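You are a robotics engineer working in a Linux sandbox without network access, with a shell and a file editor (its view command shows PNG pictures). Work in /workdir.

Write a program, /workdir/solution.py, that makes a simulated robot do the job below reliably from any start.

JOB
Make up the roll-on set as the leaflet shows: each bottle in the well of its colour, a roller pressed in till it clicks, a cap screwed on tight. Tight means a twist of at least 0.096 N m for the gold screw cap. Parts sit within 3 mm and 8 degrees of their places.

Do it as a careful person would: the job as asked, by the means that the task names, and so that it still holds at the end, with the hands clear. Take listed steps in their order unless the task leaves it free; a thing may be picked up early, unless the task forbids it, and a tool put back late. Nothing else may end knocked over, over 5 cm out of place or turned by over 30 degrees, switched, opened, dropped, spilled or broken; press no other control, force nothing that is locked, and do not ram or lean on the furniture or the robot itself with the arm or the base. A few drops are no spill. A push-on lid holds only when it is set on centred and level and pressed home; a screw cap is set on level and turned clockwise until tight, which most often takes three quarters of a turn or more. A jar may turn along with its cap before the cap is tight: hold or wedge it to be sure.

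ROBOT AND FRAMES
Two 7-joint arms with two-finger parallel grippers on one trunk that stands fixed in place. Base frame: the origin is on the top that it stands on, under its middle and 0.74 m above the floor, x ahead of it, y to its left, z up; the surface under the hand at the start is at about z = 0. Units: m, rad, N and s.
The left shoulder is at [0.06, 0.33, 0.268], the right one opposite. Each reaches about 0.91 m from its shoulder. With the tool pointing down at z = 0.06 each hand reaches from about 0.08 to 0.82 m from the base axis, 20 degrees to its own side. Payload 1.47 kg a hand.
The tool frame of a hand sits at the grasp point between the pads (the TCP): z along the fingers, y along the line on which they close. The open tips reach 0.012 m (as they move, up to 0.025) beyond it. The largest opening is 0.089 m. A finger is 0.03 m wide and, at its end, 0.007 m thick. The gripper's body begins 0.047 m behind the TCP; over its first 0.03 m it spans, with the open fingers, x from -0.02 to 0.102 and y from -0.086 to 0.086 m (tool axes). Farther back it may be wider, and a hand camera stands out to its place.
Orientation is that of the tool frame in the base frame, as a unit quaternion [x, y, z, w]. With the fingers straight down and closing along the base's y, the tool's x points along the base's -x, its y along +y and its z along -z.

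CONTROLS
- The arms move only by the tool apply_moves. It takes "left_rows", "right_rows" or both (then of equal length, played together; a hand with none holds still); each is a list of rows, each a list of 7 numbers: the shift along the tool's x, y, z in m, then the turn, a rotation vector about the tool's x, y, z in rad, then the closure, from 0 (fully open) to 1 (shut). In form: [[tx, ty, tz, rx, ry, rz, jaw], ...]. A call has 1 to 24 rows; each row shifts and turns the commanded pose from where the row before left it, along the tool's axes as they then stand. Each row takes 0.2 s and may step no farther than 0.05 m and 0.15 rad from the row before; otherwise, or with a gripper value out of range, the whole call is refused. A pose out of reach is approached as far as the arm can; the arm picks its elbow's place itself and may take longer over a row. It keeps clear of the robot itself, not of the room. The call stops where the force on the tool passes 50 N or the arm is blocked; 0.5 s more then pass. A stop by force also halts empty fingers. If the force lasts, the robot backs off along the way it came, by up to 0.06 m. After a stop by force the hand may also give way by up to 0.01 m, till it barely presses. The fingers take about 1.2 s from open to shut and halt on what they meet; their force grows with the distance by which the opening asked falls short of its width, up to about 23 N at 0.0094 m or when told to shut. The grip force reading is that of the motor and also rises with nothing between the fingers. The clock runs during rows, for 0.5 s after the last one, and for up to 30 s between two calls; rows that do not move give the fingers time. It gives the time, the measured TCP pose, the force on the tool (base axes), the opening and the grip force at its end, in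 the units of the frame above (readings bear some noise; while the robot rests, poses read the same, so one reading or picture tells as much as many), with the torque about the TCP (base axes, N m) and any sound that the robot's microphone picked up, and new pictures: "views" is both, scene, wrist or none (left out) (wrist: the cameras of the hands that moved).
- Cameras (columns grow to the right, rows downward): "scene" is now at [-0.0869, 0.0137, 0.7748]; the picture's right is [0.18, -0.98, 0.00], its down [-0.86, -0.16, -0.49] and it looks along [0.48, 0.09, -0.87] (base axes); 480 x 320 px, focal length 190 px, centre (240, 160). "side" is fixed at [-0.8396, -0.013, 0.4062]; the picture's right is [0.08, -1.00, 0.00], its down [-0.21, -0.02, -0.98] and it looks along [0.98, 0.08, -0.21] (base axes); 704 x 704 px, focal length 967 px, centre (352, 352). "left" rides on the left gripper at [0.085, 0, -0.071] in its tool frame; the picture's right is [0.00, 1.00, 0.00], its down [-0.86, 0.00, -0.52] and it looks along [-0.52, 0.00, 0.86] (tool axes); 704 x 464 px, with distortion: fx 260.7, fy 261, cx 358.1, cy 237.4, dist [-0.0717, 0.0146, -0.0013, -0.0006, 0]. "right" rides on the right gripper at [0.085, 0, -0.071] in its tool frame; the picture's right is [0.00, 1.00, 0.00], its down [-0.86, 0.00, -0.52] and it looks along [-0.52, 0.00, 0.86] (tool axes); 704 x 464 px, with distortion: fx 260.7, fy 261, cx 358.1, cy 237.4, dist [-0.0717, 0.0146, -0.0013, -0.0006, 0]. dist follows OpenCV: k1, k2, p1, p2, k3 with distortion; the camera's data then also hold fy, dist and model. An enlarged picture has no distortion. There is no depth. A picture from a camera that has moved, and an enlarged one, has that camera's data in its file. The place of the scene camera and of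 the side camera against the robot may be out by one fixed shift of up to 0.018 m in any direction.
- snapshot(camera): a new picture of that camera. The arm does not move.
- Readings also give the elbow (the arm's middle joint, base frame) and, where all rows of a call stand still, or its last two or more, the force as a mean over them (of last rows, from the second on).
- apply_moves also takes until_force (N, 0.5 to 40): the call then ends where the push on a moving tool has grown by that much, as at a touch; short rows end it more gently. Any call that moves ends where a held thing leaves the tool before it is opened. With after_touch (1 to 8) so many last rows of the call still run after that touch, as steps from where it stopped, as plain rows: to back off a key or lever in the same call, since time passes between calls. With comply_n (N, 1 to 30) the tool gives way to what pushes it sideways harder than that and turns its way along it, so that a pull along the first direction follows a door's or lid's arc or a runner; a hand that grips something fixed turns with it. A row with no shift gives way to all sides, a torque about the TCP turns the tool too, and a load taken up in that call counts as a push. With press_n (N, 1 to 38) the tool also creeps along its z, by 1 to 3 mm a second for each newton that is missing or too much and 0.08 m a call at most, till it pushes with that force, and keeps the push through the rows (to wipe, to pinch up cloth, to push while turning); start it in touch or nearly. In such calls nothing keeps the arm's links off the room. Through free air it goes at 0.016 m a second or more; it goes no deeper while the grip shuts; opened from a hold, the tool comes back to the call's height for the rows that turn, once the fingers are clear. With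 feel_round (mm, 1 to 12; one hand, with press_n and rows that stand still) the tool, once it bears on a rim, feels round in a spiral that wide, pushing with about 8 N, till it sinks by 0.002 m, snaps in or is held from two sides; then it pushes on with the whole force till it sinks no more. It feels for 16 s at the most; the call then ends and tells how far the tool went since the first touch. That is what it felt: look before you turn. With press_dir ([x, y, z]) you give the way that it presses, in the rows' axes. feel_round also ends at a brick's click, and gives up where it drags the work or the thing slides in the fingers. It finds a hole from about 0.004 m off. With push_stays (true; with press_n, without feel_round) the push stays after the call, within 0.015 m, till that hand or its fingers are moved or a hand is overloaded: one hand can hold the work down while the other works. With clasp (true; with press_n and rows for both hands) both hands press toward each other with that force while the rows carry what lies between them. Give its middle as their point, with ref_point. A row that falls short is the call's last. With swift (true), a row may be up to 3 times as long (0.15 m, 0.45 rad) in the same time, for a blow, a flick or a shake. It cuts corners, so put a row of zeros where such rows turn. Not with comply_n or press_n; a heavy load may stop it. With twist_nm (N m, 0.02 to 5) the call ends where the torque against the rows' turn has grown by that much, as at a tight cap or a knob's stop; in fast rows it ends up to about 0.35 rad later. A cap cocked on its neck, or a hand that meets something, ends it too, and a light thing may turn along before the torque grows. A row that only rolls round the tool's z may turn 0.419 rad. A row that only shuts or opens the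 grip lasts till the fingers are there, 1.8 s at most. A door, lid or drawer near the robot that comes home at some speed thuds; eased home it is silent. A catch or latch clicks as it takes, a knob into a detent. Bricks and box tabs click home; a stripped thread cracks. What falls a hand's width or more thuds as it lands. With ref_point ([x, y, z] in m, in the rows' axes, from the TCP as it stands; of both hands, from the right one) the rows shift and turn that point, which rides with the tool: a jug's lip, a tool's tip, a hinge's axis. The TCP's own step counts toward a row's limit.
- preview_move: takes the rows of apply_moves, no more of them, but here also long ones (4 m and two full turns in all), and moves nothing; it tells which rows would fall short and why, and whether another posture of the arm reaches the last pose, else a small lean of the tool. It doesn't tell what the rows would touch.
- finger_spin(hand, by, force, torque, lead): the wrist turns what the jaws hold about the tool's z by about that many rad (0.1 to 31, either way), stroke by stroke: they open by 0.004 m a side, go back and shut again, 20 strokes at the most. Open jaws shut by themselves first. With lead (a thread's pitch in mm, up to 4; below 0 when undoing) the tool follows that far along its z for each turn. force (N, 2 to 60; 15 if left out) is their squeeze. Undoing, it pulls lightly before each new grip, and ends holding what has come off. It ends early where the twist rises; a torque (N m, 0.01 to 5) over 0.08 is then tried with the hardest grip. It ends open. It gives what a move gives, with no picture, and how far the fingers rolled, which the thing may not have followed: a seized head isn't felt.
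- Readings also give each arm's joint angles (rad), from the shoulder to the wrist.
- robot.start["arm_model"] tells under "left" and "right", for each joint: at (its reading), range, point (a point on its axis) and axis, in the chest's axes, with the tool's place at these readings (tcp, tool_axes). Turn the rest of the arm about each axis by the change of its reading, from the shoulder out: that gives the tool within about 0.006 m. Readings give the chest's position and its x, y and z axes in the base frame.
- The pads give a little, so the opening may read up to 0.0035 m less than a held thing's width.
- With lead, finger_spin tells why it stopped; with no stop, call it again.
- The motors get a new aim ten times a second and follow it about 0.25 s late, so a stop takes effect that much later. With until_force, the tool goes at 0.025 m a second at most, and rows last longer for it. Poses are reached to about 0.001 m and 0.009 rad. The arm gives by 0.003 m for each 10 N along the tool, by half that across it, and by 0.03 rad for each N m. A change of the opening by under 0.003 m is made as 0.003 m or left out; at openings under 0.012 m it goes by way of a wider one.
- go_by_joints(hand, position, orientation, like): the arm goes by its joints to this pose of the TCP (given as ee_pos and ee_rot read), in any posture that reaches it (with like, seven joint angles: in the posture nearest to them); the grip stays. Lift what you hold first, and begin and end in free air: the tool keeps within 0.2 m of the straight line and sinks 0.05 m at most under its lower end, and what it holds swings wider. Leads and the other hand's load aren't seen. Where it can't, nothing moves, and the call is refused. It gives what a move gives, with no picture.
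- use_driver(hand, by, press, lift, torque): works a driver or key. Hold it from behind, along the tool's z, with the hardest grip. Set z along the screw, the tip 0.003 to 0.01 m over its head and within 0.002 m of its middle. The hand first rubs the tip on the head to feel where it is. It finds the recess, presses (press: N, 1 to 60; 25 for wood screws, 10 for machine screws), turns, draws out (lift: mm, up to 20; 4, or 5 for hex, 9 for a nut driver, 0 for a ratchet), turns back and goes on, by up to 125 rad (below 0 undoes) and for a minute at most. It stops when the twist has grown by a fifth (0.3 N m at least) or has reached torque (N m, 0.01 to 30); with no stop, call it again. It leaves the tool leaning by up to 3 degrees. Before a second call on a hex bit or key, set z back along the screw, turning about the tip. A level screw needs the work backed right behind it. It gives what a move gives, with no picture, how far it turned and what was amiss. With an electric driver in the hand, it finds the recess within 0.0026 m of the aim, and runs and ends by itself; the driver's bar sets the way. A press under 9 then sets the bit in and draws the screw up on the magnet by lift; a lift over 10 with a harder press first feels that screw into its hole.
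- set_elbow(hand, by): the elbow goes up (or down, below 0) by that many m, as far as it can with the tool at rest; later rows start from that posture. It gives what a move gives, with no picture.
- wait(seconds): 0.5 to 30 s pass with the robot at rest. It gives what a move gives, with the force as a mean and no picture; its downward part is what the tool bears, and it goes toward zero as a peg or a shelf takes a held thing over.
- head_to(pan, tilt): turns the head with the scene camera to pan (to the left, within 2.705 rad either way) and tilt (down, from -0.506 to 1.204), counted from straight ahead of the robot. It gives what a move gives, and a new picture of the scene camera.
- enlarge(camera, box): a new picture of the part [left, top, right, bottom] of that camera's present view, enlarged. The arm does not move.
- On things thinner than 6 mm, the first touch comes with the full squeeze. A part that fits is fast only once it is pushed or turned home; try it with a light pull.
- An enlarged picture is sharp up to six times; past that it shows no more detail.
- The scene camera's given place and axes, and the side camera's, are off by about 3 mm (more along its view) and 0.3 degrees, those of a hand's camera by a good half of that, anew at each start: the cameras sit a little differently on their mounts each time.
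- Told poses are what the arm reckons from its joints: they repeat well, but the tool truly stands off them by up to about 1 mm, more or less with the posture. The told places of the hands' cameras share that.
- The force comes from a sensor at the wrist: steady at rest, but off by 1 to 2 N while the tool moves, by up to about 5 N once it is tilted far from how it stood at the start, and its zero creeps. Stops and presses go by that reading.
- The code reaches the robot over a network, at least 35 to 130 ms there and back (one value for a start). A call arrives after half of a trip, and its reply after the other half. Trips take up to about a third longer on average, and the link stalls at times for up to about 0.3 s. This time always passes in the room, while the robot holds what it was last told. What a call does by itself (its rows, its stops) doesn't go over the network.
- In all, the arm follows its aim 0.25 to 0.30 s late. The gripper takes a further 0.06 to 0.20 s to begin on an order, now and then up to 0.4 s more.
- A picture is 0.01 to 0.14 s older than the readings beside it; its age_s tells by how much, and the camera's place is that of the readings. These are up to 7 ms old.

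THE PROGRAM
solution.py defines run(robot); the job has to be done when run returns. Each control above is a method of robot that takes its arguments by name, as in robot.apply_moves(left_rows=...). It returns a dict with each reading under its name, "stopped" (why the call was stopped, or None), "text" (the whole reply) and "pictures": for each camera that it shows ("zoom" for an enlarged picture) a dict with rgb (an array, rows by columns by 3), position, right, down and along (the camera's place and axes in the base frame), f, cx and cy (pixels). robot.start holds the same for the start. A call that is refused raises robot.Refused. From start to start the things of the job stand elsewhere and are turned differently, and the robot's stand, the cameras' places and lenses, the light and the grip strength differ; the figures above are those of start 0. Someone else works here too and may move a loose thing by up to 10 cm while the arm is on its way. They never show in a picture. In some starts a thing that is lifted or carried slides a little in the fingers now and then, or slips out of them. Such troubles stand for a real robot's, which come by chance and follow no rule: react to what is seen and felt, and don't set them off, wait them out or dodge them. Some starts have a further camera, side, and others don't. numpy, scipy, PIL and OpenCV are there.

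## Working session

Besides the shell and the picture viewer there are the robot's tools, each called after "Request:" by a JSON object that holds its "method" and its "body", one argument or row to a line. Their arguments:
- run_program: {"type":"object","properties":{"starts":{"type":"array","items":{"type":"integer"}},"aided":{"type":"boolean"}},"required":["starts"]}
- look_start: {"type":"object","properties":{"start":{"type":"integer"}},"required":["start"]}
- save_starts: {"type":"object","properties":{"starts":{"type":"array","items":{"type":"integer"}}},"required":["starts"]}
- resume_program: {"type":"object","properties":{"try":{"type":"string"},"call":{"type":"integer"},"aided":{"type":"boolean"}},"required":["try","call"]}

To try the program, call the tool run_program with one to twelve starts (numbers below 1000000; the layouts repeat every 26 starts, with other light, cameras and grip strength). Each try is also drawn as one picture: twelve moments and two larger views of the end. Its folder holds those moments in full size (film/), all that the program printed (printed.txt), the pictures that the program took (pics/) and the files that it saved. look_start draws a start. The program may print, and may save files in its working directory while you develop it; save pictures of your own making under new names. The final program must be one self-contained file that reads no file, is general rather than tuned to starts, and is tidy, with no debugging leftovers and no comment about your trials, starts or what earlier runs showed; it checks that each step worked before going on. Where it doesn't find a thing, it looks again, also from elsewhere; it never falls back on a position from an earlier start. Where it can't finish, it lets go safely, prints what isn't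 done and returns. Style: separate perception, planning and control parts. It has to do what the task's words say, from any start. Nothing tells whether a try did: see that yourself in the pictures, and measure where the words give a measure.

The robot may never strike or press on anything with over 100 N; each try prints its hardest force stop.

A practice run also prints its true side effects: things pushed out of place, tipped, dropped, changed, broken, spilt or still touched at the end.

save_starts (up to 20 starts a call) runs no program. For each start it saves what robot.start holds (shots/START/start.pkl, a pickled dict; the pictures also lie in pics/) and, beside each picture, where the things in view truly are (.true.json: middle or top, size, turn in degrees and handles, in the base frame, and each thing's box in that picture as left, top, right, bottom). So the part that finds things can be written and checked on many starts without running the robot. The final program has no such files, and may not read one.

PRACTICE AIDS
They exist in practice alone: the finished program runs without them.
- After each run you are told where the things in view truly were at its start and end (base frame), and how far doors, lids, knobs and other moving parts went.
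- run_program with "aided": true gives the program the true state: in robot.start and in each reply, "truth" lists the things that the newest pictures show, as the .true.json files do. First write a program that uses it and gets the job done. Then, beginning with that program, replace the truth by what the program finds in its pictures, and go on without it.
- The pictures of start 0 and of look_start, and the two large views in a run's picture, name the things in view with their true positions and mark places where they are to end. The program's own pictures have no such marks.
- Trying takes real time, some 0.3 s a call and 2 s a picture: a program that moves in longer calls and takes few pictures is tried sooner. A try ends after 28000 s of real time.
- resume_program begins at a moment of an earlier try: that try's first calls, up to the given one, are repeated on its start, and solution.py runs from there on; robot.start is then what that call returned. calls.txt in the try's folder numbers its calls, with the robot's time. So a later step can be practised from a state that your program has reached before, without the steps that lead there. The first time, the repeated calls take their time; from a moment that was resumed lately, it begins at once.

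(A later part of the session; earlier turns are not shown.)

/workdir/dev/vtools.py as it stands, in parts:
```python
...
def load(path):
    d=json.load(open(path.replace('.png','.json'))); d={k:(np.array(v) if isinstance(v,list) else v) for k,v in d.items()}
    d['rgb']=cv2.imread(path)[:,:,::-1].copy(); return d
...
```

```bash
cd /workdir; cat runs/040_start72/trace.txt | cut -c1-250; awk '($1>=504 && $1<=508)' runs/039_start72/trace.txt | cut -c1-300; awk '($1>=655 && $1<=659)' runs/038_start46/trace.txt | cut -c1-300; python3 -c "
import pickle
print(pickle.load(open('/workdir/shots/0/start.pkl','rb'))['arm_model']['right']['range'])"
```

```text
1 962.2 apply_moves right {'right_rows': [0.0, -0.0, 0.05, 0.0, 0.0, 0.0, 3, 1.0]} -> [0.1205, -0.2415, 0.0527] [1.239, -0.504, -0.469, 3.044, -0.171, 1.091, 0.262] [0.4, -0.2, 3.5] 0.0 
2 963.3 apply_moves right {'right_rows': [0.0, 0.0, -0.06, 0.0, 0.0, 0.0, 3, 1.0]} -> [0.1367, -0.2266, 0.0914] [1.257, -0.571, -0.461, 2.936, -0.159, 1.257, 0.276] [-0.4, -0.5, -0.1] 0.0 stopped in row 3 (right hand): the held thing left the tool; t
504 953.4 apply_moves right {'right_rows': [0.0, 0.0, 0.0, 0.0, 0.0, 0.0, 1, 0.5]} -> [0.2796, 0.0048, 0.1719] [0.614, -0.169, 0.367, 2.382, 0.08, 0.92, 0.822] [-0.2, -0.6, 0.1] 0.0444 
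505 955.1 go_by_joints right {'position': [0.142, -0.219, 0.109], 'like': [1.323, -0.591, -0.503, 2.88, -0.172, 1.323, 0.298]} -> [0.142, -0.2191, 0.1086] [1.271, -0.583, -0.445, 2.883, -0.147, 1.318, 0.272] [-1.0, -0.3, -0.1] 0.0444 
507 956.2 apply_moves right {'right_rows': [0.0002, 0.0018, 0.03, 0.0072, 0.0, 0.0128, 2, 0.5]} -> [0.1334, -0.2303, 0.0829] [1.25, -0.555, -0.457, 2.958, -0.161, 1.223, 0.269] [-1.0, -0.3, 0.3] 0.0444 
508 958.4 apply_moves right {'right_rows': [-0.0, -0.0, 0.05, 0.0, 0.0, 0.0, 3, 0.5], 'until_force': 4} -> [0.12, -0.242, 0.0517] [1.241, -0.501, -0.469, 3.044, -0.171, 1.087, 0.258] [-0.7, -0.3, 0.2] 0.0444 
655 1259.2 go_by_joints right {'position': [0.144, -0.218, 0.109], 'like': [1.174, -0.551, -0.346, 2.879, -0.097, 1.31, 0.218]} -> [0.1434, -0.218, 0.1083] [1.134, -0.538, -0.297, 2.878, -0.075, 1.307, 0.197] [0.0, -0.4, -0.5] 0.0437 
657 1260.5 apply_moves right {'right_rows': [-0.0001, -0.0003, 0.0301, -0.0022, -0.0, -0.0031, 2, 0.5]} -> [0.1324, -0.2286, 0.0826] [1.124, -0.52, -0.298, 2.958, -0.08, 1.211, 0.192] [-0.2, -1.0, -0.3] 0.0437 
658 1262.7 apply_moves right {'right_rows': [0.0, 0.0, 0.05, 0.0, 0.0, 0.0, 3, 0.5], 'until_force': 4} -> [0.12, -0.2412, 0.0512] [1.119, -0.469, -0.304, 3.046, -0.084, 1.075, 0.183] [-0.2, -0.2, -0.4] 0.0437 
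659 1264.1 apply_moves right {'right_rows': [0.0, 0.0, 0.0, 0.0, 0.0, 0.0, 1, 1.0]} -> [0.12, -0.2411, 0.0513] [1.119, -0.471, -0.304, 3.044, -0.084, 1.075, 0.183] [-0.3, -0.2, 0.3] 0.0319 
[[-3.05433, 3.05433], [-2.02458, 2.05949], [-3.05433, 3.05433], [-0.05236, 3.15905], [-3.05433, 3.05433], [-1.65806, 3.10669], [-3.05433, 3.05433]]
```

```bash
cd /workdir; ls; wc -l dev/src/*; cat dev/build.sh; cat dev/full.py; cat dev/log.py
```

```text
dev
layouts.txt
pics
runs
shots
solution.py
start0
   146 dev/src/10_geometry.py
   110 dev/src/20_models.py
   225 dev/src/30_view.py
    68 dev/src/32_find.py
   190 dev/src/34_parts.py
    33 dev/src/36_scene.py
   270 dev/src/40_arm.py
   324 dev/src/50_plan.py
   220 dev/src/60_control.py
   267 dev/src/70_job.py
   173 dev/src/75_fit.py
  2026 total
#!/bin/bash
# usage: build.sh [extra dev files appended]
cd /workdir; cat dev/src/*.py > dev/sol.py; cat dev/sol.py "$@" > solution.py
import traceback
RESUME=None
MAX_REAL=3600; Job.MOST_SETBACKS=5
def instrument(R,job):
    global fit_held
    def truth_of(part):
        if not R.truth: return None
        word=part.kind.name if part.kind is not BOTTLES else part.colour+' roll'
        T=[t for t in things(R) if word in t['name']]
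        return min(T,key=lambda t:norm(np.array(t['centre'])-part.centre)) if T else None
    plain=fit_held; HELD=[]
    def fh(part,tool,views,freedom):
        got=plain(part,tool,views,freedom); t=truth_of(part); A=tool[:3,:3]
        note('  held',part.name,len(views),'fit',got and ((got.centre-part.centre)@A*1e3).round(1),got and round(((got.axis-part.axis)@A)@np.cross(Y,part.axis@A)/DEG,1),
             'true',t and (((np.array(t['centre'])-part.centre)@A*1e3).round(1),t['tilt'],round(angle_between(part.axis,Z)/DEG)))
        HELD.append(dict(n=R.n,colour=part.colour,pose=part.pose,tool=tool,truth=t,views=len(views),openings={s:h.opening for s,h in job.hands.items()},poses={s:h.pose for s,h in job.hands.items()},cams={s:(h.camera.white,h.camera.offset) for s,h in job.hands.items()}))
        pickle.dump(HELD,open('held.pkl','wb'))
        return got
    fit_held=fh
    def wrap(cls,name,before=None,after=None):
        f=getattr(cls,name)
        def g(*a,**k):
            if before: before(*a,**k)
            r=f(*a,**k)
            if after: after(r,*a,**k)
            return r
        setattr(cls,name,g)
    G={}
    def lined(goal,F,hand,colour,*a):
        G['goal']=goal; t=truth_of(Part(colour,job.scene.well(colour))) if hand.load.kind is not BOTTLES else None
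        note('  lined',hand.side,'well-true',t and ((to_world(goal,hand.load.centre)-t['centre'])[:2]*1e3).round(1),'dz %.1f'%((to_world(goal,hand.load.centre)[2]-job.scene.well(colour)[2,3]-a[0])*1e3))
    wrap(Fitter,'line_up',after=lined)
    wrap(Hand,'press',after=lambda r,h,f,rows: note('   press',f,((h.pose[:3,3]-G['goal'][:3,3])@G['goal'][:3,:3]*(1e3,1e3,-1e3)).round(1),h.force,r))
    wrap(Hand,'spin',after=lambda r,h,*a: note('   spin',r,((h.pose[:3,3]-G['goal'][:3,3])*1e3).round(1)))
    wrap(Hand,'twist',after=lambda r,h,*a: note('   twist',r,h.moment))
    wrap(Handler,'approach',before=lambda H,hand,pk: note(' pick',pk.part.name,pk.side,pk.use,pk.part.centre.round(3),'tilt %.0f flat %d cost %.1f open %.0f pitch %.0f lean %.0f back %.2f'%(angle_between(pk.part.axis,Z)/DEG,pk.part.flat,pk.cost,pk.opening*1e3,angle_between(pk.hold[:3,2],-Z)/DEG,angle_between(pk.tool[:3,2],-Z)/DEG,pk.back),pk.shove.round(3) if pk.use==PUSH else ''))
    wrap(Handler,'confirmed',after=lambda r,H,hand,pk: r or note('  NOT AS THOUGHT','flipped' if any(p.colour==pk.part.colour for p in job.scene.loose) else 'gone'))
    wrap(Handler,'seize',after=lambda r,H,hand,pk: note('  taken' if r else '  MISSED',hand.opening))
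    wrap(Arms,'turn_head_from',after=lambda r,*a: note('  HEAD',R.last['head pan, tilt']))
    wrap(Handler,'lay_down',before=lambda H,hand: note(' lay down',hand.load.name))
    wrap(Surveyor,'survey',after=lambda r,S,colours,*a: note('surveyed',[(p.colour,p.centre.round(3).tolist(),round(angle_between(p.axis,Z)/DEG),int(p.flat)) for p in job.scene.loose if p.colour in colours]))
    def attempt(self,action,*arguments):
        if time.time()-T0>MAX_REAL: self.setbacks=99
        if action in self.steps: checkpoint(R,job.hands,job.scene,str(R.n)); note('STEP',action.__name__,*arguments)
        try: action(*arguments)
        except self.failures as trouble:
            self.setbacks+=1; print(f'#{R.n} Setback: {trouble}'); note('SETBACK',trouble,[f.name for f in traceback.extract_tb(trouble.__traceback__) if f.name not in 'g']); return False
        return True
    Job.attempt=attempt
def run(robot):
    if RESUME:
        R,hands,scene,P,arms,S,H=restore(robot,RESUME); job=Job(R)
        job.hands,job.scene,job.arms,job.surveyor,job.handler=hands,scene,arms,S,H; F=job.fitter=Fitter(arms,P,scene,H); job.steps=F.seat_bottle,F.press_roller,F.screw_cap
        S.first_survey=lambda: None
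    else:
        R=Logged(robot); job=Job(R)
    instrument(R,job)
    job.do(); job.finish(); note('END'); print('refusals',sum('refused' in l for l in open('events.txt'))); print('real %.0f s'%(time.time()-T0))
import time, pickle
np.set_printoptions(precision=4,suppress=True,linewidth=200)
T0=time.time(); RR=[None]
def note(*a):
    R=RR[0]
    with open('events.txt','a') as f: print('#%d t%.0f r%.0f'%(R.n,R.last['time'],time.time()-T0),*a,file=f)
class Logged:
    """dev: counts calls and prints stops and sounds"""
    def __init__(self,robot,verbose=False): self.r=robot; RR[0]=self; self.start=robot.start; self.Refused=robot.Refused; self.n=0; self.quiet=False; self.verbose=verbose; self.last=robot.start; self.truth=robot.start.get('truth')
    def __getattr__(self,name):
        f=getattr(self.r,name)
        def call(**k):
            try: rep=f(**k)
            except self.Refused as e:
                note('  refused',name,e)
                raise
            self.n+=1
            if 'time' in rep:
                self.last=rep; side=k.get('hand') or ('left' if 'left_rows' in k else 'right' if 'right_rows' in k else None)
                if side:
                    a={x:(np.round(v,3).tolist() if x in ('like','position') else np.round(np.sum(v,0)[:6],4).tolist()+[len(v),round(v[-1][6],2)] if 'rows' in x else v) for x,v in k.items() if x not in ('orientation','hand','press_dir')}
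                    with open('trace.txt','a') as t: print(self.n,rep['time'],name,side,a,'->',rep[side+'_ee_pos'],rep[side+'_joint angles'],rep[side+'_ft_force'],rep[side+'_opening'],rep['stopped'] or '',file=t)
            if rep.get('truth'): self.truth=rep['truth']
            snd=[l for l in rep['text'].split('\n') if 'sound' in l.lower() or 'hear' in l.lower()]
            if (rep.get('stopped') or snd) and not self.quiet: note('  %s: %s %s'%(name,(rep.get('stopped') or '').replace('; the commanded pose now lies on the row\'s line, as far along as the tool got','').replace('the force on the tool changed by as much as was asked','FORCE'),snd or ''))
            return rep
        return call
def things(R):
    t=R.truth; return t['things'] if isinstance(t,dict) else t
def true_near(R,p,word=''):
    T=[t for t in things(R) if word in t['name']]
    if not T: return None
    t=min(T,key=lambda t:norm(np.array(t['centre'])-p)); return (p-t['centre'])*1e3,t['tilt'],t['yaw']
def setup(robot):
    R=Logged(robot); hands={s:Hand(R,s) for s in OTHER}; A={s:h.arm for s,h in hands.items()}
    scene=Scene(A.values(),robot.start['head pan, tilt'][0]); P=Planner(A,scene); arms=Arms(R,hands,P); S=Surveyor(arms,P,scene); H=Handler(arms,P,scene,S)
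    return R,hands,scene,P,arms,S,H
def bare_hand(robot,side):
    R=Logged(robot); h=Hand.__new__(Hand); h.robot,h.side=R,side; h.read(robot.start); h.aim=h.pose; h.asked_opening=0; h.load=None
    return R,h
def tail(R): return ' | '.join(l for l in R.last['text'].split('\n') if not l.startswith(('left','right','chest','head','time')))

def checkpoint(R,hands,scene,name):
    parts=lambda L:[(p.colour,p.pose,p.flat) for p in L]
    st=dict(start=R.start,mast=scene.mast.pose,board=scene.board,wells=scene.wells,leaflet=scene.leaflet.pose,loose=parts(scene.loose),stacks=dict(scene.stacks),n=R.n,
        hands={s:dict(white=h.camera.white,offset=h.camera.offset,aim=h.aim,asked=h.asked_opening,load=h.load and (h.load.colour,h.load.pose)) for s,h in hands.items()})
    pickle.dump(st,open(f'ckpt_{name}.pkl','wb')); note('checkpoint',name,'call',R.n)
def restore(robot,path):
    st=pickle.load(open('/workdir/runs/'+path+'.pkl','rb'))
    class Shim:
        start=st['start']; Refused=robot.Refused
        def __getattr__(self,n): return getattr(robot,n)
    R,hands,scene,P,arms,S,H=setup(Shim()); R.n=st['n']
    scene.mast.pose=st.get('mast',scene.mast.pose)
    scene.board,scene.wells,scene.leaflet=st['board'],st['wells'],Body('leaflet',LEAFLET,st['leaflet'])
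    scene.loose=[Part(*p) for p in st['loose']]; scene.stacks={c:L if isinstance(L,int) else len(L) for c,L in st['stacks'].items()}
    rep=robot.start if 'left_ee_pos' in robot.start else R.wait(seconds=0.5)
    for s,h in hands.items():
        d=st['hands'][s]; h.read(rep); h.camera.white,h.camera.offset,h.aim,h.asked_opening=d['white'],d['offset'],d['aim'],d['asked']; h.load=d['load'] and Part(*d['load']); h.load_width=h.opening
    return R,hands,scene,P,arms,S,H
def explain(P,hand,other,q):
    sp=P.space(hand.side,hand.spheres()); c,r=sp.occupied(q); oc,orr=P.space(other.side,other.spheres()).occupied(other.posture); out={}
    for b in P.scene.robot_bodies:
        d=b.distance(c[2:])-r[2:]; out[b.name+'%.0f'%np.sign(b.centre[1])]=(round(d.min()*1e3),int(d.argmin()+2))
    d=norm(c[:,None]-oc)-r[:,None]-orr; out['other']=(round(d.min()*1e3),[int(i) for i in np.unravel_index(d.argmin(),d.shape)])
    return out
```

```bash
cd /workdir; cat dev/src/00* dev/src/10_geometry.py dev/src/20_models.py 2>/dev/null
```

```text
"""Make up the roll-on set: bottles into their wells, rollers pressed in, caps screwed tight.

The file has five parts:
  GEOMETRY    poses, convex solids and the shapes of the things
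  PERCEPTION  finding things in pictures by colour and outline
  PLANNING    arm kinematics, clearances, paths, grasps and hand-to-hand passes
  CONTROL     the robot's calls
  JOB         the leaflet's steps, each with its checks and its ways to recover

Lengths are in metres; poses are 4 x 4 matrices in the base frame.
"""
import contextlib
import functools
import itertools
from dataclasses import dataclass, field, replace

import cv2
import numpy as np
from scipy.spatial import ConvexHull
from scipy.spatial.transform import Rotation

# ======================================================================================
# GEOMETRY
# ======================================================================================

MM = 1e-3
DEG = np.pi / 180
X, Y, Z = np.eye(3)


def norm(v):
    return np.linalg.norm(v, axis=-1)


def unit(v):
    v = np.asarray(v, float)
    return v / np.maximum(norm(v), 1e-12)[..., None]


def pose(position=(0, 0, 0), rotation=np.eye(3)):
    matrix = np.eye(4)
    matrix[:3, :3], matrix[:3, 3] = rotation, position
    return matrix


def turn(axis, angle):
    return Rotation.from_rotvec(np.multiply(axis, angle)).as_matrix()


def frame(z, toward_x):
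    """The rotation with this z axis whose x axis points as near to `toward_x` as it can."""
    z = unit(z)
    x = unit(toward_x - z * np.dot(toward_x, z))
    return np.column_stack([x, np.cross(z, x), z])


def heading(angle):
    return np.array([np.cos(angle), np.sin(angle), 0.0])


def inverse(matrix):
    return pose(-matrix[:3, :3].T @ matrix[:3, 3], matrix[:3, :3].T)


def to_world(matrix, points):
    return np.asarray(points) @ matrix[:3, :3].T + matrix[:3, 3]


def to_local(matrix, points):
    return (np.asarray(points) - matrix[:3, 3]) @ matrix[:3, :3]


def shifted(matrix, offset):
    return pose(matrix[:3, 3] + offset, matrix[:3, :3])


def angle_between(a, b):
    return np.arccos(np.clip(np.dot(unit(a), unit(b)), -1, 1))


def rotation_between(a, b):
    """The rotation vector, in the axes of pose `a`, that turns it like pose `b`."""
    return Rotation.from_matrix(a[:3, :3].T @ b[:3, :3]).as_rotvec()


def between(a, b, share):
    position = a[:3, 3] + share * (b[:3, 3] - a[:3, 3])
    return pose(position, a[:3, :3] @ turn(rotation_between(a, b), share))


class Solid:
    """A rigid shape: a union of convex pieces, each given by its corner points."""

    def __init__(self, *pieces):
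        hulls = [ConvexHull(piece) for piece in pieces]
        self.pieces = [hull.points[hull.vertices] for hull in hulls]
        self.planes = [np.unique(hull.equations.round(6), axis=0) for hull in hulls]
        self.corners = np.vstack(self.pieces)
        self.low, self.high = self.corners.min(0), self.corners.max(0)

    def distance(self, points):
        """Signed distance of points from the solid; far out, that from its bounding box."""
        beyond = np.maximum(self.low - points, points - self.high)
        distance = norm(np.maximum(beyond, 0)) + np.minimum(beyond.max(-1), 0)
        near = distance < 0.4 * (self.high - self.low).max()
        if near.any() and (len(self.planes) > 1 or len(self.planes[0]) > 6):
            by_piece = [(points[near] @ p[:, :3].T + p[:, 3]).max(-1) for p in self.planes]
            distance[near] = np.maximum(distance[near], np.min(by_piece, axis=0))
        return distance


@dataclass(eq=False)
class Body:
    """A solid at a pose."""
    name: str
    solid: Solid
    pose: np.ndarray

    @property
    def centre(self):
        return self.pose[:3, 3]

    @property
    def axis(self):
        return self.pose[:3, 2]

    def distance(self, points):
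        return self.solid.distance(to_local(self.pose, points))


def block(x, y, z):
    """Corners of a box that spans these ranges, given in mm."""
    return np.array(list(itertools.product(x, y, z)), float) * MM


def lathe(*profile, sides=32):
    """Corners of a body turned about z from (radius, height) pairs, given in mm."""
    angles = np.arange(sides) * 2 * np.pi / sides
    return np.array([(r * np.cos(a), r * np.sin(a), z) for r, z in profile for a in angles]) * MM


def square(*profile):
    """Corners of a square body from (half width, height) pairs, given in mm."""
    return np.vstack([block((-h, h), (-h, h), (z,)) for h, z in profile])


# --- The parts. Each has its origin at its middle and its z axis toward its top. ---

BOTTLE = Solid(square((14.1, -33), (14.1, 18.2), (11.8, 21.3)), lathe((9.2, 21), (9.2, 32.5), (8.7, 33)))
ROLLER_SHELL = Solid(lathe((4.6, -12), (5.65, -10.3), (5.65, -3)), lathe((9, -3), (9, -1.4)),
                     lathe((7.1, -1.4), (7.1, 7), (6, 8.1)))
ROLLER = Solid(*ROLLER_SHELL.pieces, lathe(*[(5 * np.cos(a), 7 + 5 * np.sin(a)) for a in np.linspace(0.2, 1.5, 5)]))
FLANGE_UNDERSIDE = -3 * MM
CAP = Solid(lathe((12.5, -16), (13, -15.5), (13, 15.2), (12.2, 16)))


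@dataclass(frozen=True, eq=False)
class Kind:
    """A kind of part.

    `shell` is the portion that shows its colour, and `rests` are the tilts at which it can lie or stand.
    The hand that fits it holds it from the top down to the height `upper`; a hand that passes it on
    holds it from the bottom up to `lower`. `widths` are those of its upper, lower and widest portion.
    """
    name: str
    solid: Solid
    shell: Solid
    rests: tuple
    round: bool
    upper: float
    lower: float
    widths: tuple

    @property
    def length(self):
        return 2 * self.solid.high[2]


BOTTLES = Kind("bottle", BOTTLE, BOTTLE, (0, 90 * DEG), False, 2 * MM, -3 * MM, (0.028, 0.028, 0.028))
ROLLERS = Kind("roller", ROLLER, ROLLER_SHELL, (0, 100.5 * DEG, 180 * DEG), True, -1 * MM, -4.3 * MM, (0.014, 0.011, 0.018))
CAPS = Kind("cap", CAP, CAP, (0, 90 * DEG, 180 * DEG), True, -1 * MM, -4.5 * MM, (0.026, 0.026, 0.026))
OIL_COLOURS = ("red", "green", "blue", "purple")
KIND_OF_COLOUR = {**dict.fromkeys(OIL_COLOURS, BOTTLES), "pale": ROLLERS, "gold": CAPS}


class Part(Body):
    """A part of the set. Its colour tells its kind; `flat` says that it rests on a level surface."""

    def __init__(self, colour, at, flat=False):
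        self.colour, self.kind, self.flat = colour, KIND_OF_COLOUR[colour], flat
        super().__init__(f"{colour} {self.kind.name}", self.kind.solid, at)


# --- The board, in its own frame: origin on the table, x along the wells, y to the front. ---

BOARD_TOP = 0.009
RACK_TOP = 0.021
STAND_TOP = 0.039
WELL_PITCH = 0.064
WELL_FLOOR = 0.019
ROLLER_HOME = 0.036
CAP_LOOSE = 0.044
CAP_HOME = 0.038
THREAD_PITCH = 0.003
WELL_OFFSETS = WELL_PITCH * np.array([-1.5, -0.5, 0.5, 1.5])
WELL_FRAME = Solid(square((22.75, -0.05), (22.75, 0.05)))
FURNITURE = {
    "table": Solid(block((-600, 605), (-400, 445), (-100, 0))),
    "board": Solid(block((-360, 360), (-75, 75), (-20, 9))),
    "stand": Solid(block((-135, 135), (-38, 38), (0, 39))),
    "near rack": Solid(block((-270, -170), (23, 57), (0, 21))),
    "far rack": Solid(block((170, 270), (23, 57), (0, 21))),
    "back wall": Solid(block((-2000, 2000), (-600, -345), (-100, 2000))),
    "shelf": Solid(block((-1000, 600), (-400, -110), (730, 1200))),
    "shelf brackets": Solid(block((-1000, 600), (-400, -290), (650, 1200))),
    "headroom": Solid(block((-2000, 2000), (-2000, 2000), (760, 1200))),
    "chair": Solid(block((-1100, -620), (-400, -280), (-700, 230))),
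    "end wall": Solid(block((602, 800), (-2000, 2000), (-100, 2000))),
}

# --- The leaflet on its easel: origin at the middle of its foot, y to the front. ---

LEAFLET_FOOT = Solid(np.vstack([block((-210, 210), (0,), (0, 2)), block((-210, 210), (-57,), (100,))]))
LEAFLET = Solid(np.vstack([block((-210, 210), (4, -193), (0, 2)), block((-210, 210), (-148, -152), (265,))]))
UNSEEN = Solid(block((150, 1500), (-1500, 1500), (-100, 268)))

# --- The robot's own fixed parts; the mast turns with the head. ---

MAST = Solid(lathe((50, 0), (50, 47), (43, 90), sides=12), block((-100, 70), (-31, 31), (88, 118)),
             np.vstack([block((-19, 19), (-19, 19), (110,)), block((-145, -100), (-22, 22), (760,))]))
ARM_FOOT = Solid(lathe((65, 0), (65, 10), sides=12), lathe((50, 0), (50, 160), (62, 230), (62, 330), sides=12))

# --- The gripper, in the tool frame. ---

FULL_OPENING = 0.0888
FINGER_HALF_WIDTH = 0.015
CAMERA_MOUNT = pose((0.085, 0, -0.071), frame([-0.5177, 0, 0.8556], Y))


def tip_reach(opening):
    """How far the fingertips stand beyond the TCP: the fingers swing on links."""
    return np.sqrt(0.0535 ** 2 - ((opening - 0.0179) / 2) ** 2) - 0.028


def finger_plate(inner, outer, half_width, end):
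    """Corners of a finger's plate with its rounded end, in mm from the pad's face and from the tip."""
    arc = [(half_width - 3.4 * (1 - np.cos(a)), end - 3.4 * (1 - np.sin(a))) for a in np.linspace(0, np.pi / 2, 5)]
    return np.array([(side * x, y, z) for x, z in arc + [(half_width, -36)] for side in (-1, 1) for y in (inner, outer)]) * MM


def fingers(opening):
    """The two fingers at this opening: pad, plate and backing bar of each."""
    one = [finger_plate(0.3, 2.5, 14.55, -1.6), finger_plate(2.5, 7.55, 15, 0), block((-7, 7), (7.55, 14.5), (-45, -9.2))]
    return Solid(*[(piece + (0, opening / 2, tip_reach(opening))) * (1, side, 1) for side in (-1, 1) for piece in one])
```

```bash
cd /workdir; cat dev/src/40_arm.py
```

```text
# ======================================================================================
# PLANNING
# ======================================================================================

def about(axis, angles):
    """Rotations about y (axis 1) or z (axis 2), one for each angle."""
    angles = np.asarray(angles, float)
    i, j = (axis + 1) % 3, (axis + 2) % 3
    matrices = np.zeros(angles.shape + (3, 3))
    matrices[..., axis, axis] = 1
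    matrices[..., i, i] = matrices[..., j, j] = np.cos(angles)
    matrices[..., j, i] = np.sin(angles)
    matrices[..., i, j] = -np.sin(angles)
    return matrices


def wrapped(angles):
    return (angles + np.pi) % (2 * np.pi) - np.pi


class Arm:
    """Kinematics of one arm, whose joints turn about z, y, z, y, z, y, z when it stands upright."""

    LIMIT_MARGIN = np.array([0.2, 0.2, 0.2, 0.07, 0.2, 0.15, 0.12])
    LINK_RADII = np.array([0.095, 0.06, 0.065, 0.082, 0.06, 0.052, 0.052, 0.058, 0.048, 0.042])

    def __init__(self, model, chest):
        points, axes = np.array(model["point"]) + chest, unit(model["axis"])
        upright, tool = np.eye(4), pose(np.array(model["tcp"]) + chest, np.array(model["tool_axes"]).T)
        joints, self.signs = [], np.ones(7)
        for i, reading in enumerate(model["at"]):
            point, axis = to_world(upright, points[i]), upright[:3, :3] @ axes[i]
            joints.append(point)
            self.signs[i] = np.sign(axis[2 - i % 2])
            back = turn(axis, -reading)
            upright = pose(point - back @ point, back) @ upright
        tool = upright @ tool
        self.shoulder = joints[1]
        self.upper, self.fore, self.last = joints[3] - joints[1], joints[5] - joints[3], tool[:3, 3] - joints[5]
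        self.tool_axes = np.round(tool[:3, :3])
        self.low = np.array(model["range"])[:, 0] + self.LIMIT_MARGIN
        self.high = np.array(model["range"])[:, 1] - self.LIMIT_MARGIN
        self.foot = Body("arm foot", ARM_FOOT, pose(self.shoulder * (1, 1, 0)))

    def forward(self, postures):
        """Tool poses, and the centres of the spheres that cover the links, for joint angles."""
        q = np.atleast_2d(postures) * self.signs
        upper = about(2, q[:, 0]) @ about(1, q[:, 1]) @ about(2, q[:, 2])
        fore = upper @ about(1, q[:, 3])
        last = fore @ about(2, q[:, 4]) @ about(1, q[:, 5])
        elbow = self.shoulder + upper @ self.upper
        wrist = elbow + fore @ self.fore
        tools = np.tile(np.eye(4), (len(q), 1, 1))
        tools[:, :3, :3] = last @ about(2, q[:, 6]) @ self.tool_axes
        tools[:, :3, 3] = wrist + last @ self.last
        links = [self.shoulder + upper @ (self.upper * share) for share in ((0, 0, 0), (0, 0, 0.38), (0.4, 0, 0.68))]
        links += [elbow] + [wrist - fore @ (self.fore * (0, 0, share)) for share in (0.72, 0.48, 0.24, 0)]
        links += [wrist + last @ (self.last * share) for share in ((0.9, 0, 0.03), (1, 0, 0.26))]
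        return tools, np.stack(links, axis=1)

    def tool(self, posture):
        return self.forward(posture)[0][0]

    def postures(self, tool, step=0.04):
        """All postures that reach a tool pose, sampled along the last joint's range."""
        q7 = np.arange(-np.pi, np.pi, step)
        last = tool[:3, :3] @ self.tool_axes.T @ about(2, -q7)
        span = tool[:3, 3] - last @ self.last - self.shoulder
        lengths = norm(self.upper), norm(self.fore)
        bend = (norm(span) ** 2 - lengths[0] ** 2 - lengths[1] ** 2) / (2 * lengths[0] * lengths[1])
        straight = np.arctan2(self.upper[0], self.upper[2]) - np.arctan2(self.fore[0], self.fore[2])
        q4 = straight + np.arccos(np.clip(bend, -1, 1))
        in_fore = about(1, -q4) @ self.upper + self.fore
        in_last = np.einsum("nji,nj->ni", last, span)
        lean = in_fore[:, 2] / np.hypot(in_last[:, 0], in_last[:, 2])
        solvable = (np.abs(bend) < 0.97) & (np.abs(lean) < 1)
        found = []
        for wrist_side in (-1, 1):
            q6 = wrapped(wrist_side * np.arccos(np.clip(lean, -1, 1)) - np.arctan2(in_last[:, 0], in_last[:, 2]))
            turned = np.einsum("nij,nj->ni", about(1, q6), in_last)
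            q5 = np.arctan2(in_fore[:, 1], in_fore[:, 0]) - np.arctan2(turned[:, 1], turned[:, 0])
            upper = last @ about(1, -q6) @ about(2, -q5) @ about(1, -q4)
            for side in (-1, 1):
                q1 = np.arctan2(side * upper[:, 1, 2], side * upper[:, 0, 2])
                q2 = side * np.arccos(np.clip(upper[:, 2, 2], -1, 1))
                q3 = np.arctan2(side * upper[:, 2, 1], -side * upper[:, 2, 0])
                found.append(np.column_stack([q1, q2, q3, q4, wrapped(q5), q6, q7])[solvable])
        found = np.vstack(found) * self.signs
        return found[((found > self.low) & (found < self.high)).all(1)]

    def follow(self, posture, tool):
        """The posture that the arm slides into when its tool moves a short way to this pose."""
        posture = np.array(posture, float)
        for _ in range(6):
            tools = self.forward(np.vstack([posture, posture + 1e-4 * np.eye(7)]))[0]
            turns = Rotation.from_matrix(tool[:3, :3] @ tools[:, :3, :3].transpose(0, 2, 1)).as_rotvec()
            misses = np.hstack([tool[:3, 3] - tools[:, :3, 3], 0.3 * turns])
            slope = (misses[0] - misses[1:]).T / 1e-4
            posture += slope.T @ np.linalg.solve(slope @ slope.T + 1e-4 * np.eye(6), misses[0])
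        in_range = (posture > self.low - 0.7 * self.LIMIT_MARGIN) & (posture < self.high + 0.7 * self.LIMIT_MARGIN)
        return posture if in_range.all() and norm(misses[0]) < MM else None


ARM_BERTH = 0.03
SELF_BERTH = 0.018
ELBOW_LIMIT = -0.105


def awkwardness(postures):
    """How far postures are from the plain one with the elbow up and the wrist unturned."""
    q = np.abs(postures)
    return 0.8 * q[..., 2] ** 2 + 0.12 * q[..., 4] ** 2 + 0.3 * np.maximum(q[..., 1] - 0.9, 0) ** 2


def travel(start, postures):
    """A measure of the time and the sweep that it takes to go from one posture to others."""
    change = np.abs(postures - start)
    return 0.4 * change.max(-1) + 0.12 * change[..., :6].sum(-1)


def hand_spheres(opening, fine=False):
    """Spheres (x, y, z, radius) that cover the gripper; `fine` gives the fingers as surface points."""
    half, tip = opening / 2 / MM, tip_reach(opening) / MM
    spheres = [(0, y, z, r) for y in (-28, 0, 28) for z, r in ((-68, 25), (-95, 30))]
    spheres += [(0, -12, -132, 38), (0, 12, -132, 38), (-38, 0, -86, 22), (-38, 0, -105, 22),
                (87, 0, -73, 21), (62, 0, -98, 13)]
    finger = [(0, half + 11, tip - 45, 15), (0, half + 26, tip - 62, 13), (0, half + 33, tip - 80, 13)]
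    if fine:
        finger += [(x, half + y, tip - z, 0) for x in np.linspace(-15, 15, 7) for y in (0, 7.5)
                   for z in ((0 if abs(x) < 15 else 2), 6, 12, 19, 27, 36)]
        finger += [(x, half + 10.5, tip - z, 4.5) for x in (-3.5, 3.5) for z in (12, 18, 25, 32)]
    else:
        finger += [(x, half + 4, tip - z, 10) for x in (-8, 8) for z in (7, 24)]
    spheres += [(x, side * y, z, r) for x, y, z, r in finger for side in (-1, 1)]
    return np.array(spheres) * MM


def cover(body):
    """Spheres (x, y, z, radius) that cover a part."""
    radius, half_length = norm(body.solid.corners[:, :2]).max(), body.solid.high[2]
    heights = np.linspace(-1, 1, 3) * (half_length - 0.6 * radius)
    return np.column_stack([to_world(body.pose, np.outer(heights, Z)), np.full(3, 1.1 * radius)])


def placed(tools, spheres):
    """Centres of the tool's spheres for each tool pose."""
    return spheres[:, :3] @ tools[:, :3, :3].transpose(0, 2, 1) + tools[:, None, :3, 3]


def gaps_to(bodies, centres, radii, horizon=0.06):
    """For each row of spheres, its least distance from the bodies, up to the horizon."""
    gaps = np.full(len(centres), horizon)
    if not len(centres):
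        return gaps
    low, high = centres.min((0, 1)), centres.max((0, 1))
    middle, extent = (low + high)[None] / 2, norm(high - low) / 2 + np.max(radii) + horizon
    for body in bodies:
        if body.distance(middle)[0] < extent:
            gaps = np.minimum(gaps, (body.distance(centres) - radii).min(-1))
    return gaps


def gaps_between(centres, radii, others, other_radii):
    """For each row of spheres, its least distance from the other spheres."""
    squared = (centres ** 2).sum(-1)[..., None] + (others ** 2).sum(-1)[..., None, :]
    distances = np.sqrt(np.maximum(squared - 2 * centres @ np.swapaxes(others, -1, -2), 0))
    return (distances - radii[:, None] - other_radii).min((1, 2))


class Space:
    """The room that one arm has, with the things about it and the other arm at rest."""

    def __init__(self, arm, spheres, bodies, robot_bodies, other):
        self.arm, self.spheres, self.bodies, self.robot_bodies, self.other = arm, spheres, bodies, robot_bodies, other

    def occupied(self, posture, wide=0.0):
        """Centres and radii of the spheres that cover the arm and its hand, with a `wide` berth round the links."""
        tools, links = self.arm.forward(posture)
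        return np.vstack([links[0], placed(tools, self.spheres)[0]]), np.r_[Arm.LINK_RADII + wide, self.spheres[:, 3]]

    def gaps(self, postures, with_hand=True, sliding=False):
        """The clearance of each posture; without the hand, only the hand's to the robot counts.

        The arm goes by its joints only with a wide berth to the robot's own parts; it may slide closer.
        """
        tools, links = self.arm.forward(postures)
        hand, hand_radii, link_radii = placed(tools, self.spheres), self.spheres[:, 3], Arm.LINK_RADII
        outer, outer_radii = np.hstack([links[:, 6:], hand]), np.r_[link_radii[6:], hand_radii]
        berth = 0 if sliding else SELF_BERTH
        gaps = [gaps_to(self.bodies, links[:, 2:], link_radii[2:]),
                gaps_to([self.arm.foot] if sliding else self.robot_bodies, outer, outer_radii, 0.08) - berth,
                gaps_between(hand, hand_radii, links[:, :6], link_radii[:6]) - berth,
                gaps_between(links, link_radii, *self.other),
                links[:, 3, 0] - ELBOW_LIMIT]
        if with_hand:
            gaps += [gaps_to(self.bodies, hand, hand_radii), gaps_between(hand, hand_radii, *self.other)]
        return np.min(gaps, axis=0)

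    def best_posture(self, tool, start, margin=0.012, then=()):
        """The cheapest clear posture for a tool pose from which the tool can go on straight to `then`."""
        postures = self.arm.postures(tool)
        if not len(postures):
            return None, np.inf
        costs = awkwardness(postures) + travel(start, postures)
        order = np.argsort(costs)[:160]
        postures, gaps = postures[order], self.gaps(postures[order], with_hand=False)
        costs = np.where(gaps > margin, costs[order] + 30 * np.maximum(0.04 - gaps, 0), np.inf)
        for i in np.argsort(costs)[:24:4]:
            if np.isfinite(costs[i]) and all(self.leads_to(postures[i], goal, margin) for goal in then):
                return postures[i], costs[i]
        return None, np.inf

    def leads_to(self, posture, tool, margin):
        end = self.arm.follow(posture, tool)
        return end is not None and self.gaps(end, with_hand=False, sliding=True)[0] > margin / 2

    def advance(self, a, b, margin):
        """The farthest posture on the even way from a to b that is reached clear of things, or None.

        Both a and b count as clear; where one of them has less room than the margin, the way may too.
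        """
        postures = np.linspace(a, b, int(np.abs(b - a).max() / 0.03) + 3)
        tips, gaps = self.arm.forward(postures)[0][:, :3, 3], self.gaps(postures)
        leaving, arriving = (np.minimum(gaps[end] + 0.1 * norm(tips - tips[end]), margin) for end in (0, -1))
        if (gaps >= np.minimum(leaving, arriving) - 0.002).all():
            return b
        good = np.flatnonzero(np.cumprod(gaps >= leaving - 0.002) * (gaps >= leaving))
        return postures[good[-2]] if len(good) > 4 else None

    def grow(self, tree, target, margin):
        """Add to a tree of ways the one that comes nearest to a posture, and return it."""
        way = tree[np.argmin(travel(np.array([way[-1] for way in tree]), target))]
        end = self.advance(way[-1], target, margin)
        if end is not None:
            tree.append(way + [end])
            return tree[-1]
        return None

    def path(self, start, goal, margin, seed=0):
        """Postures to pass on the way to the goal, found by growing a tree from each end; or None."""
        random, trees = np.random.default_rng(seed), ([[start]], [[goal]])
        raised = (self.arm.follow(q, shifted(self.arm.tool(q), rise * Z)) for rise in (0.05, 0.12) for q in (start, goal))
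        drawn = (np.clip(start + random.random(7) * (goal - start) + random.normal(0, 0.25 + i / 500, 7), self.arm.low, self.arm.high)
                 for i in range(500))
        for i, target in enumerate(itertools.chain([goal], raised, drawn)):
            if i and (target is None or self.gaps(target)[0] < margin):
                continue
            first = (i + 1) % 2 if i else 0
            way = self.grow(trees[first], target, margin)
            other = way and self.grow(trees[1 - first], way[-1], margin)
            if other and other[-1] is way[-1]:
                return self.smoothed((way + other[-2::-1])[::1 - 2 * first], margin)
        return None

    def smoothed(self, postures, margin):
        kept, i = [], 0
        while i < len(postures) - 1:
            j = next(j for j in range(len(postures) - 1, i, -1)
                     if j == i + 1 or self.advance(postures[i], postures[j], margin) is postures[j])
            kept += self.legs(postures[i], postures[j])
            i = j
        return kept

    def legs(self, a, b):
        """The even way from a to b, cut so that the tool keeps near the straight line in each leg."""
        tips = self.arm.forward(np.linspace(a, b, 13))[0][:, :3, 3]
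        bulge, sag = norm(tips - np.linspace(tips[0], tips[-1], 13)).max(), tips[[0, -1], 2].min() - tips[:, 2].min()
        return [b] if bulge < 0.15 and sag < 0.035 else self.legs(a, (a + b) / 2) + self.legs((a + b) / 2, b)
```

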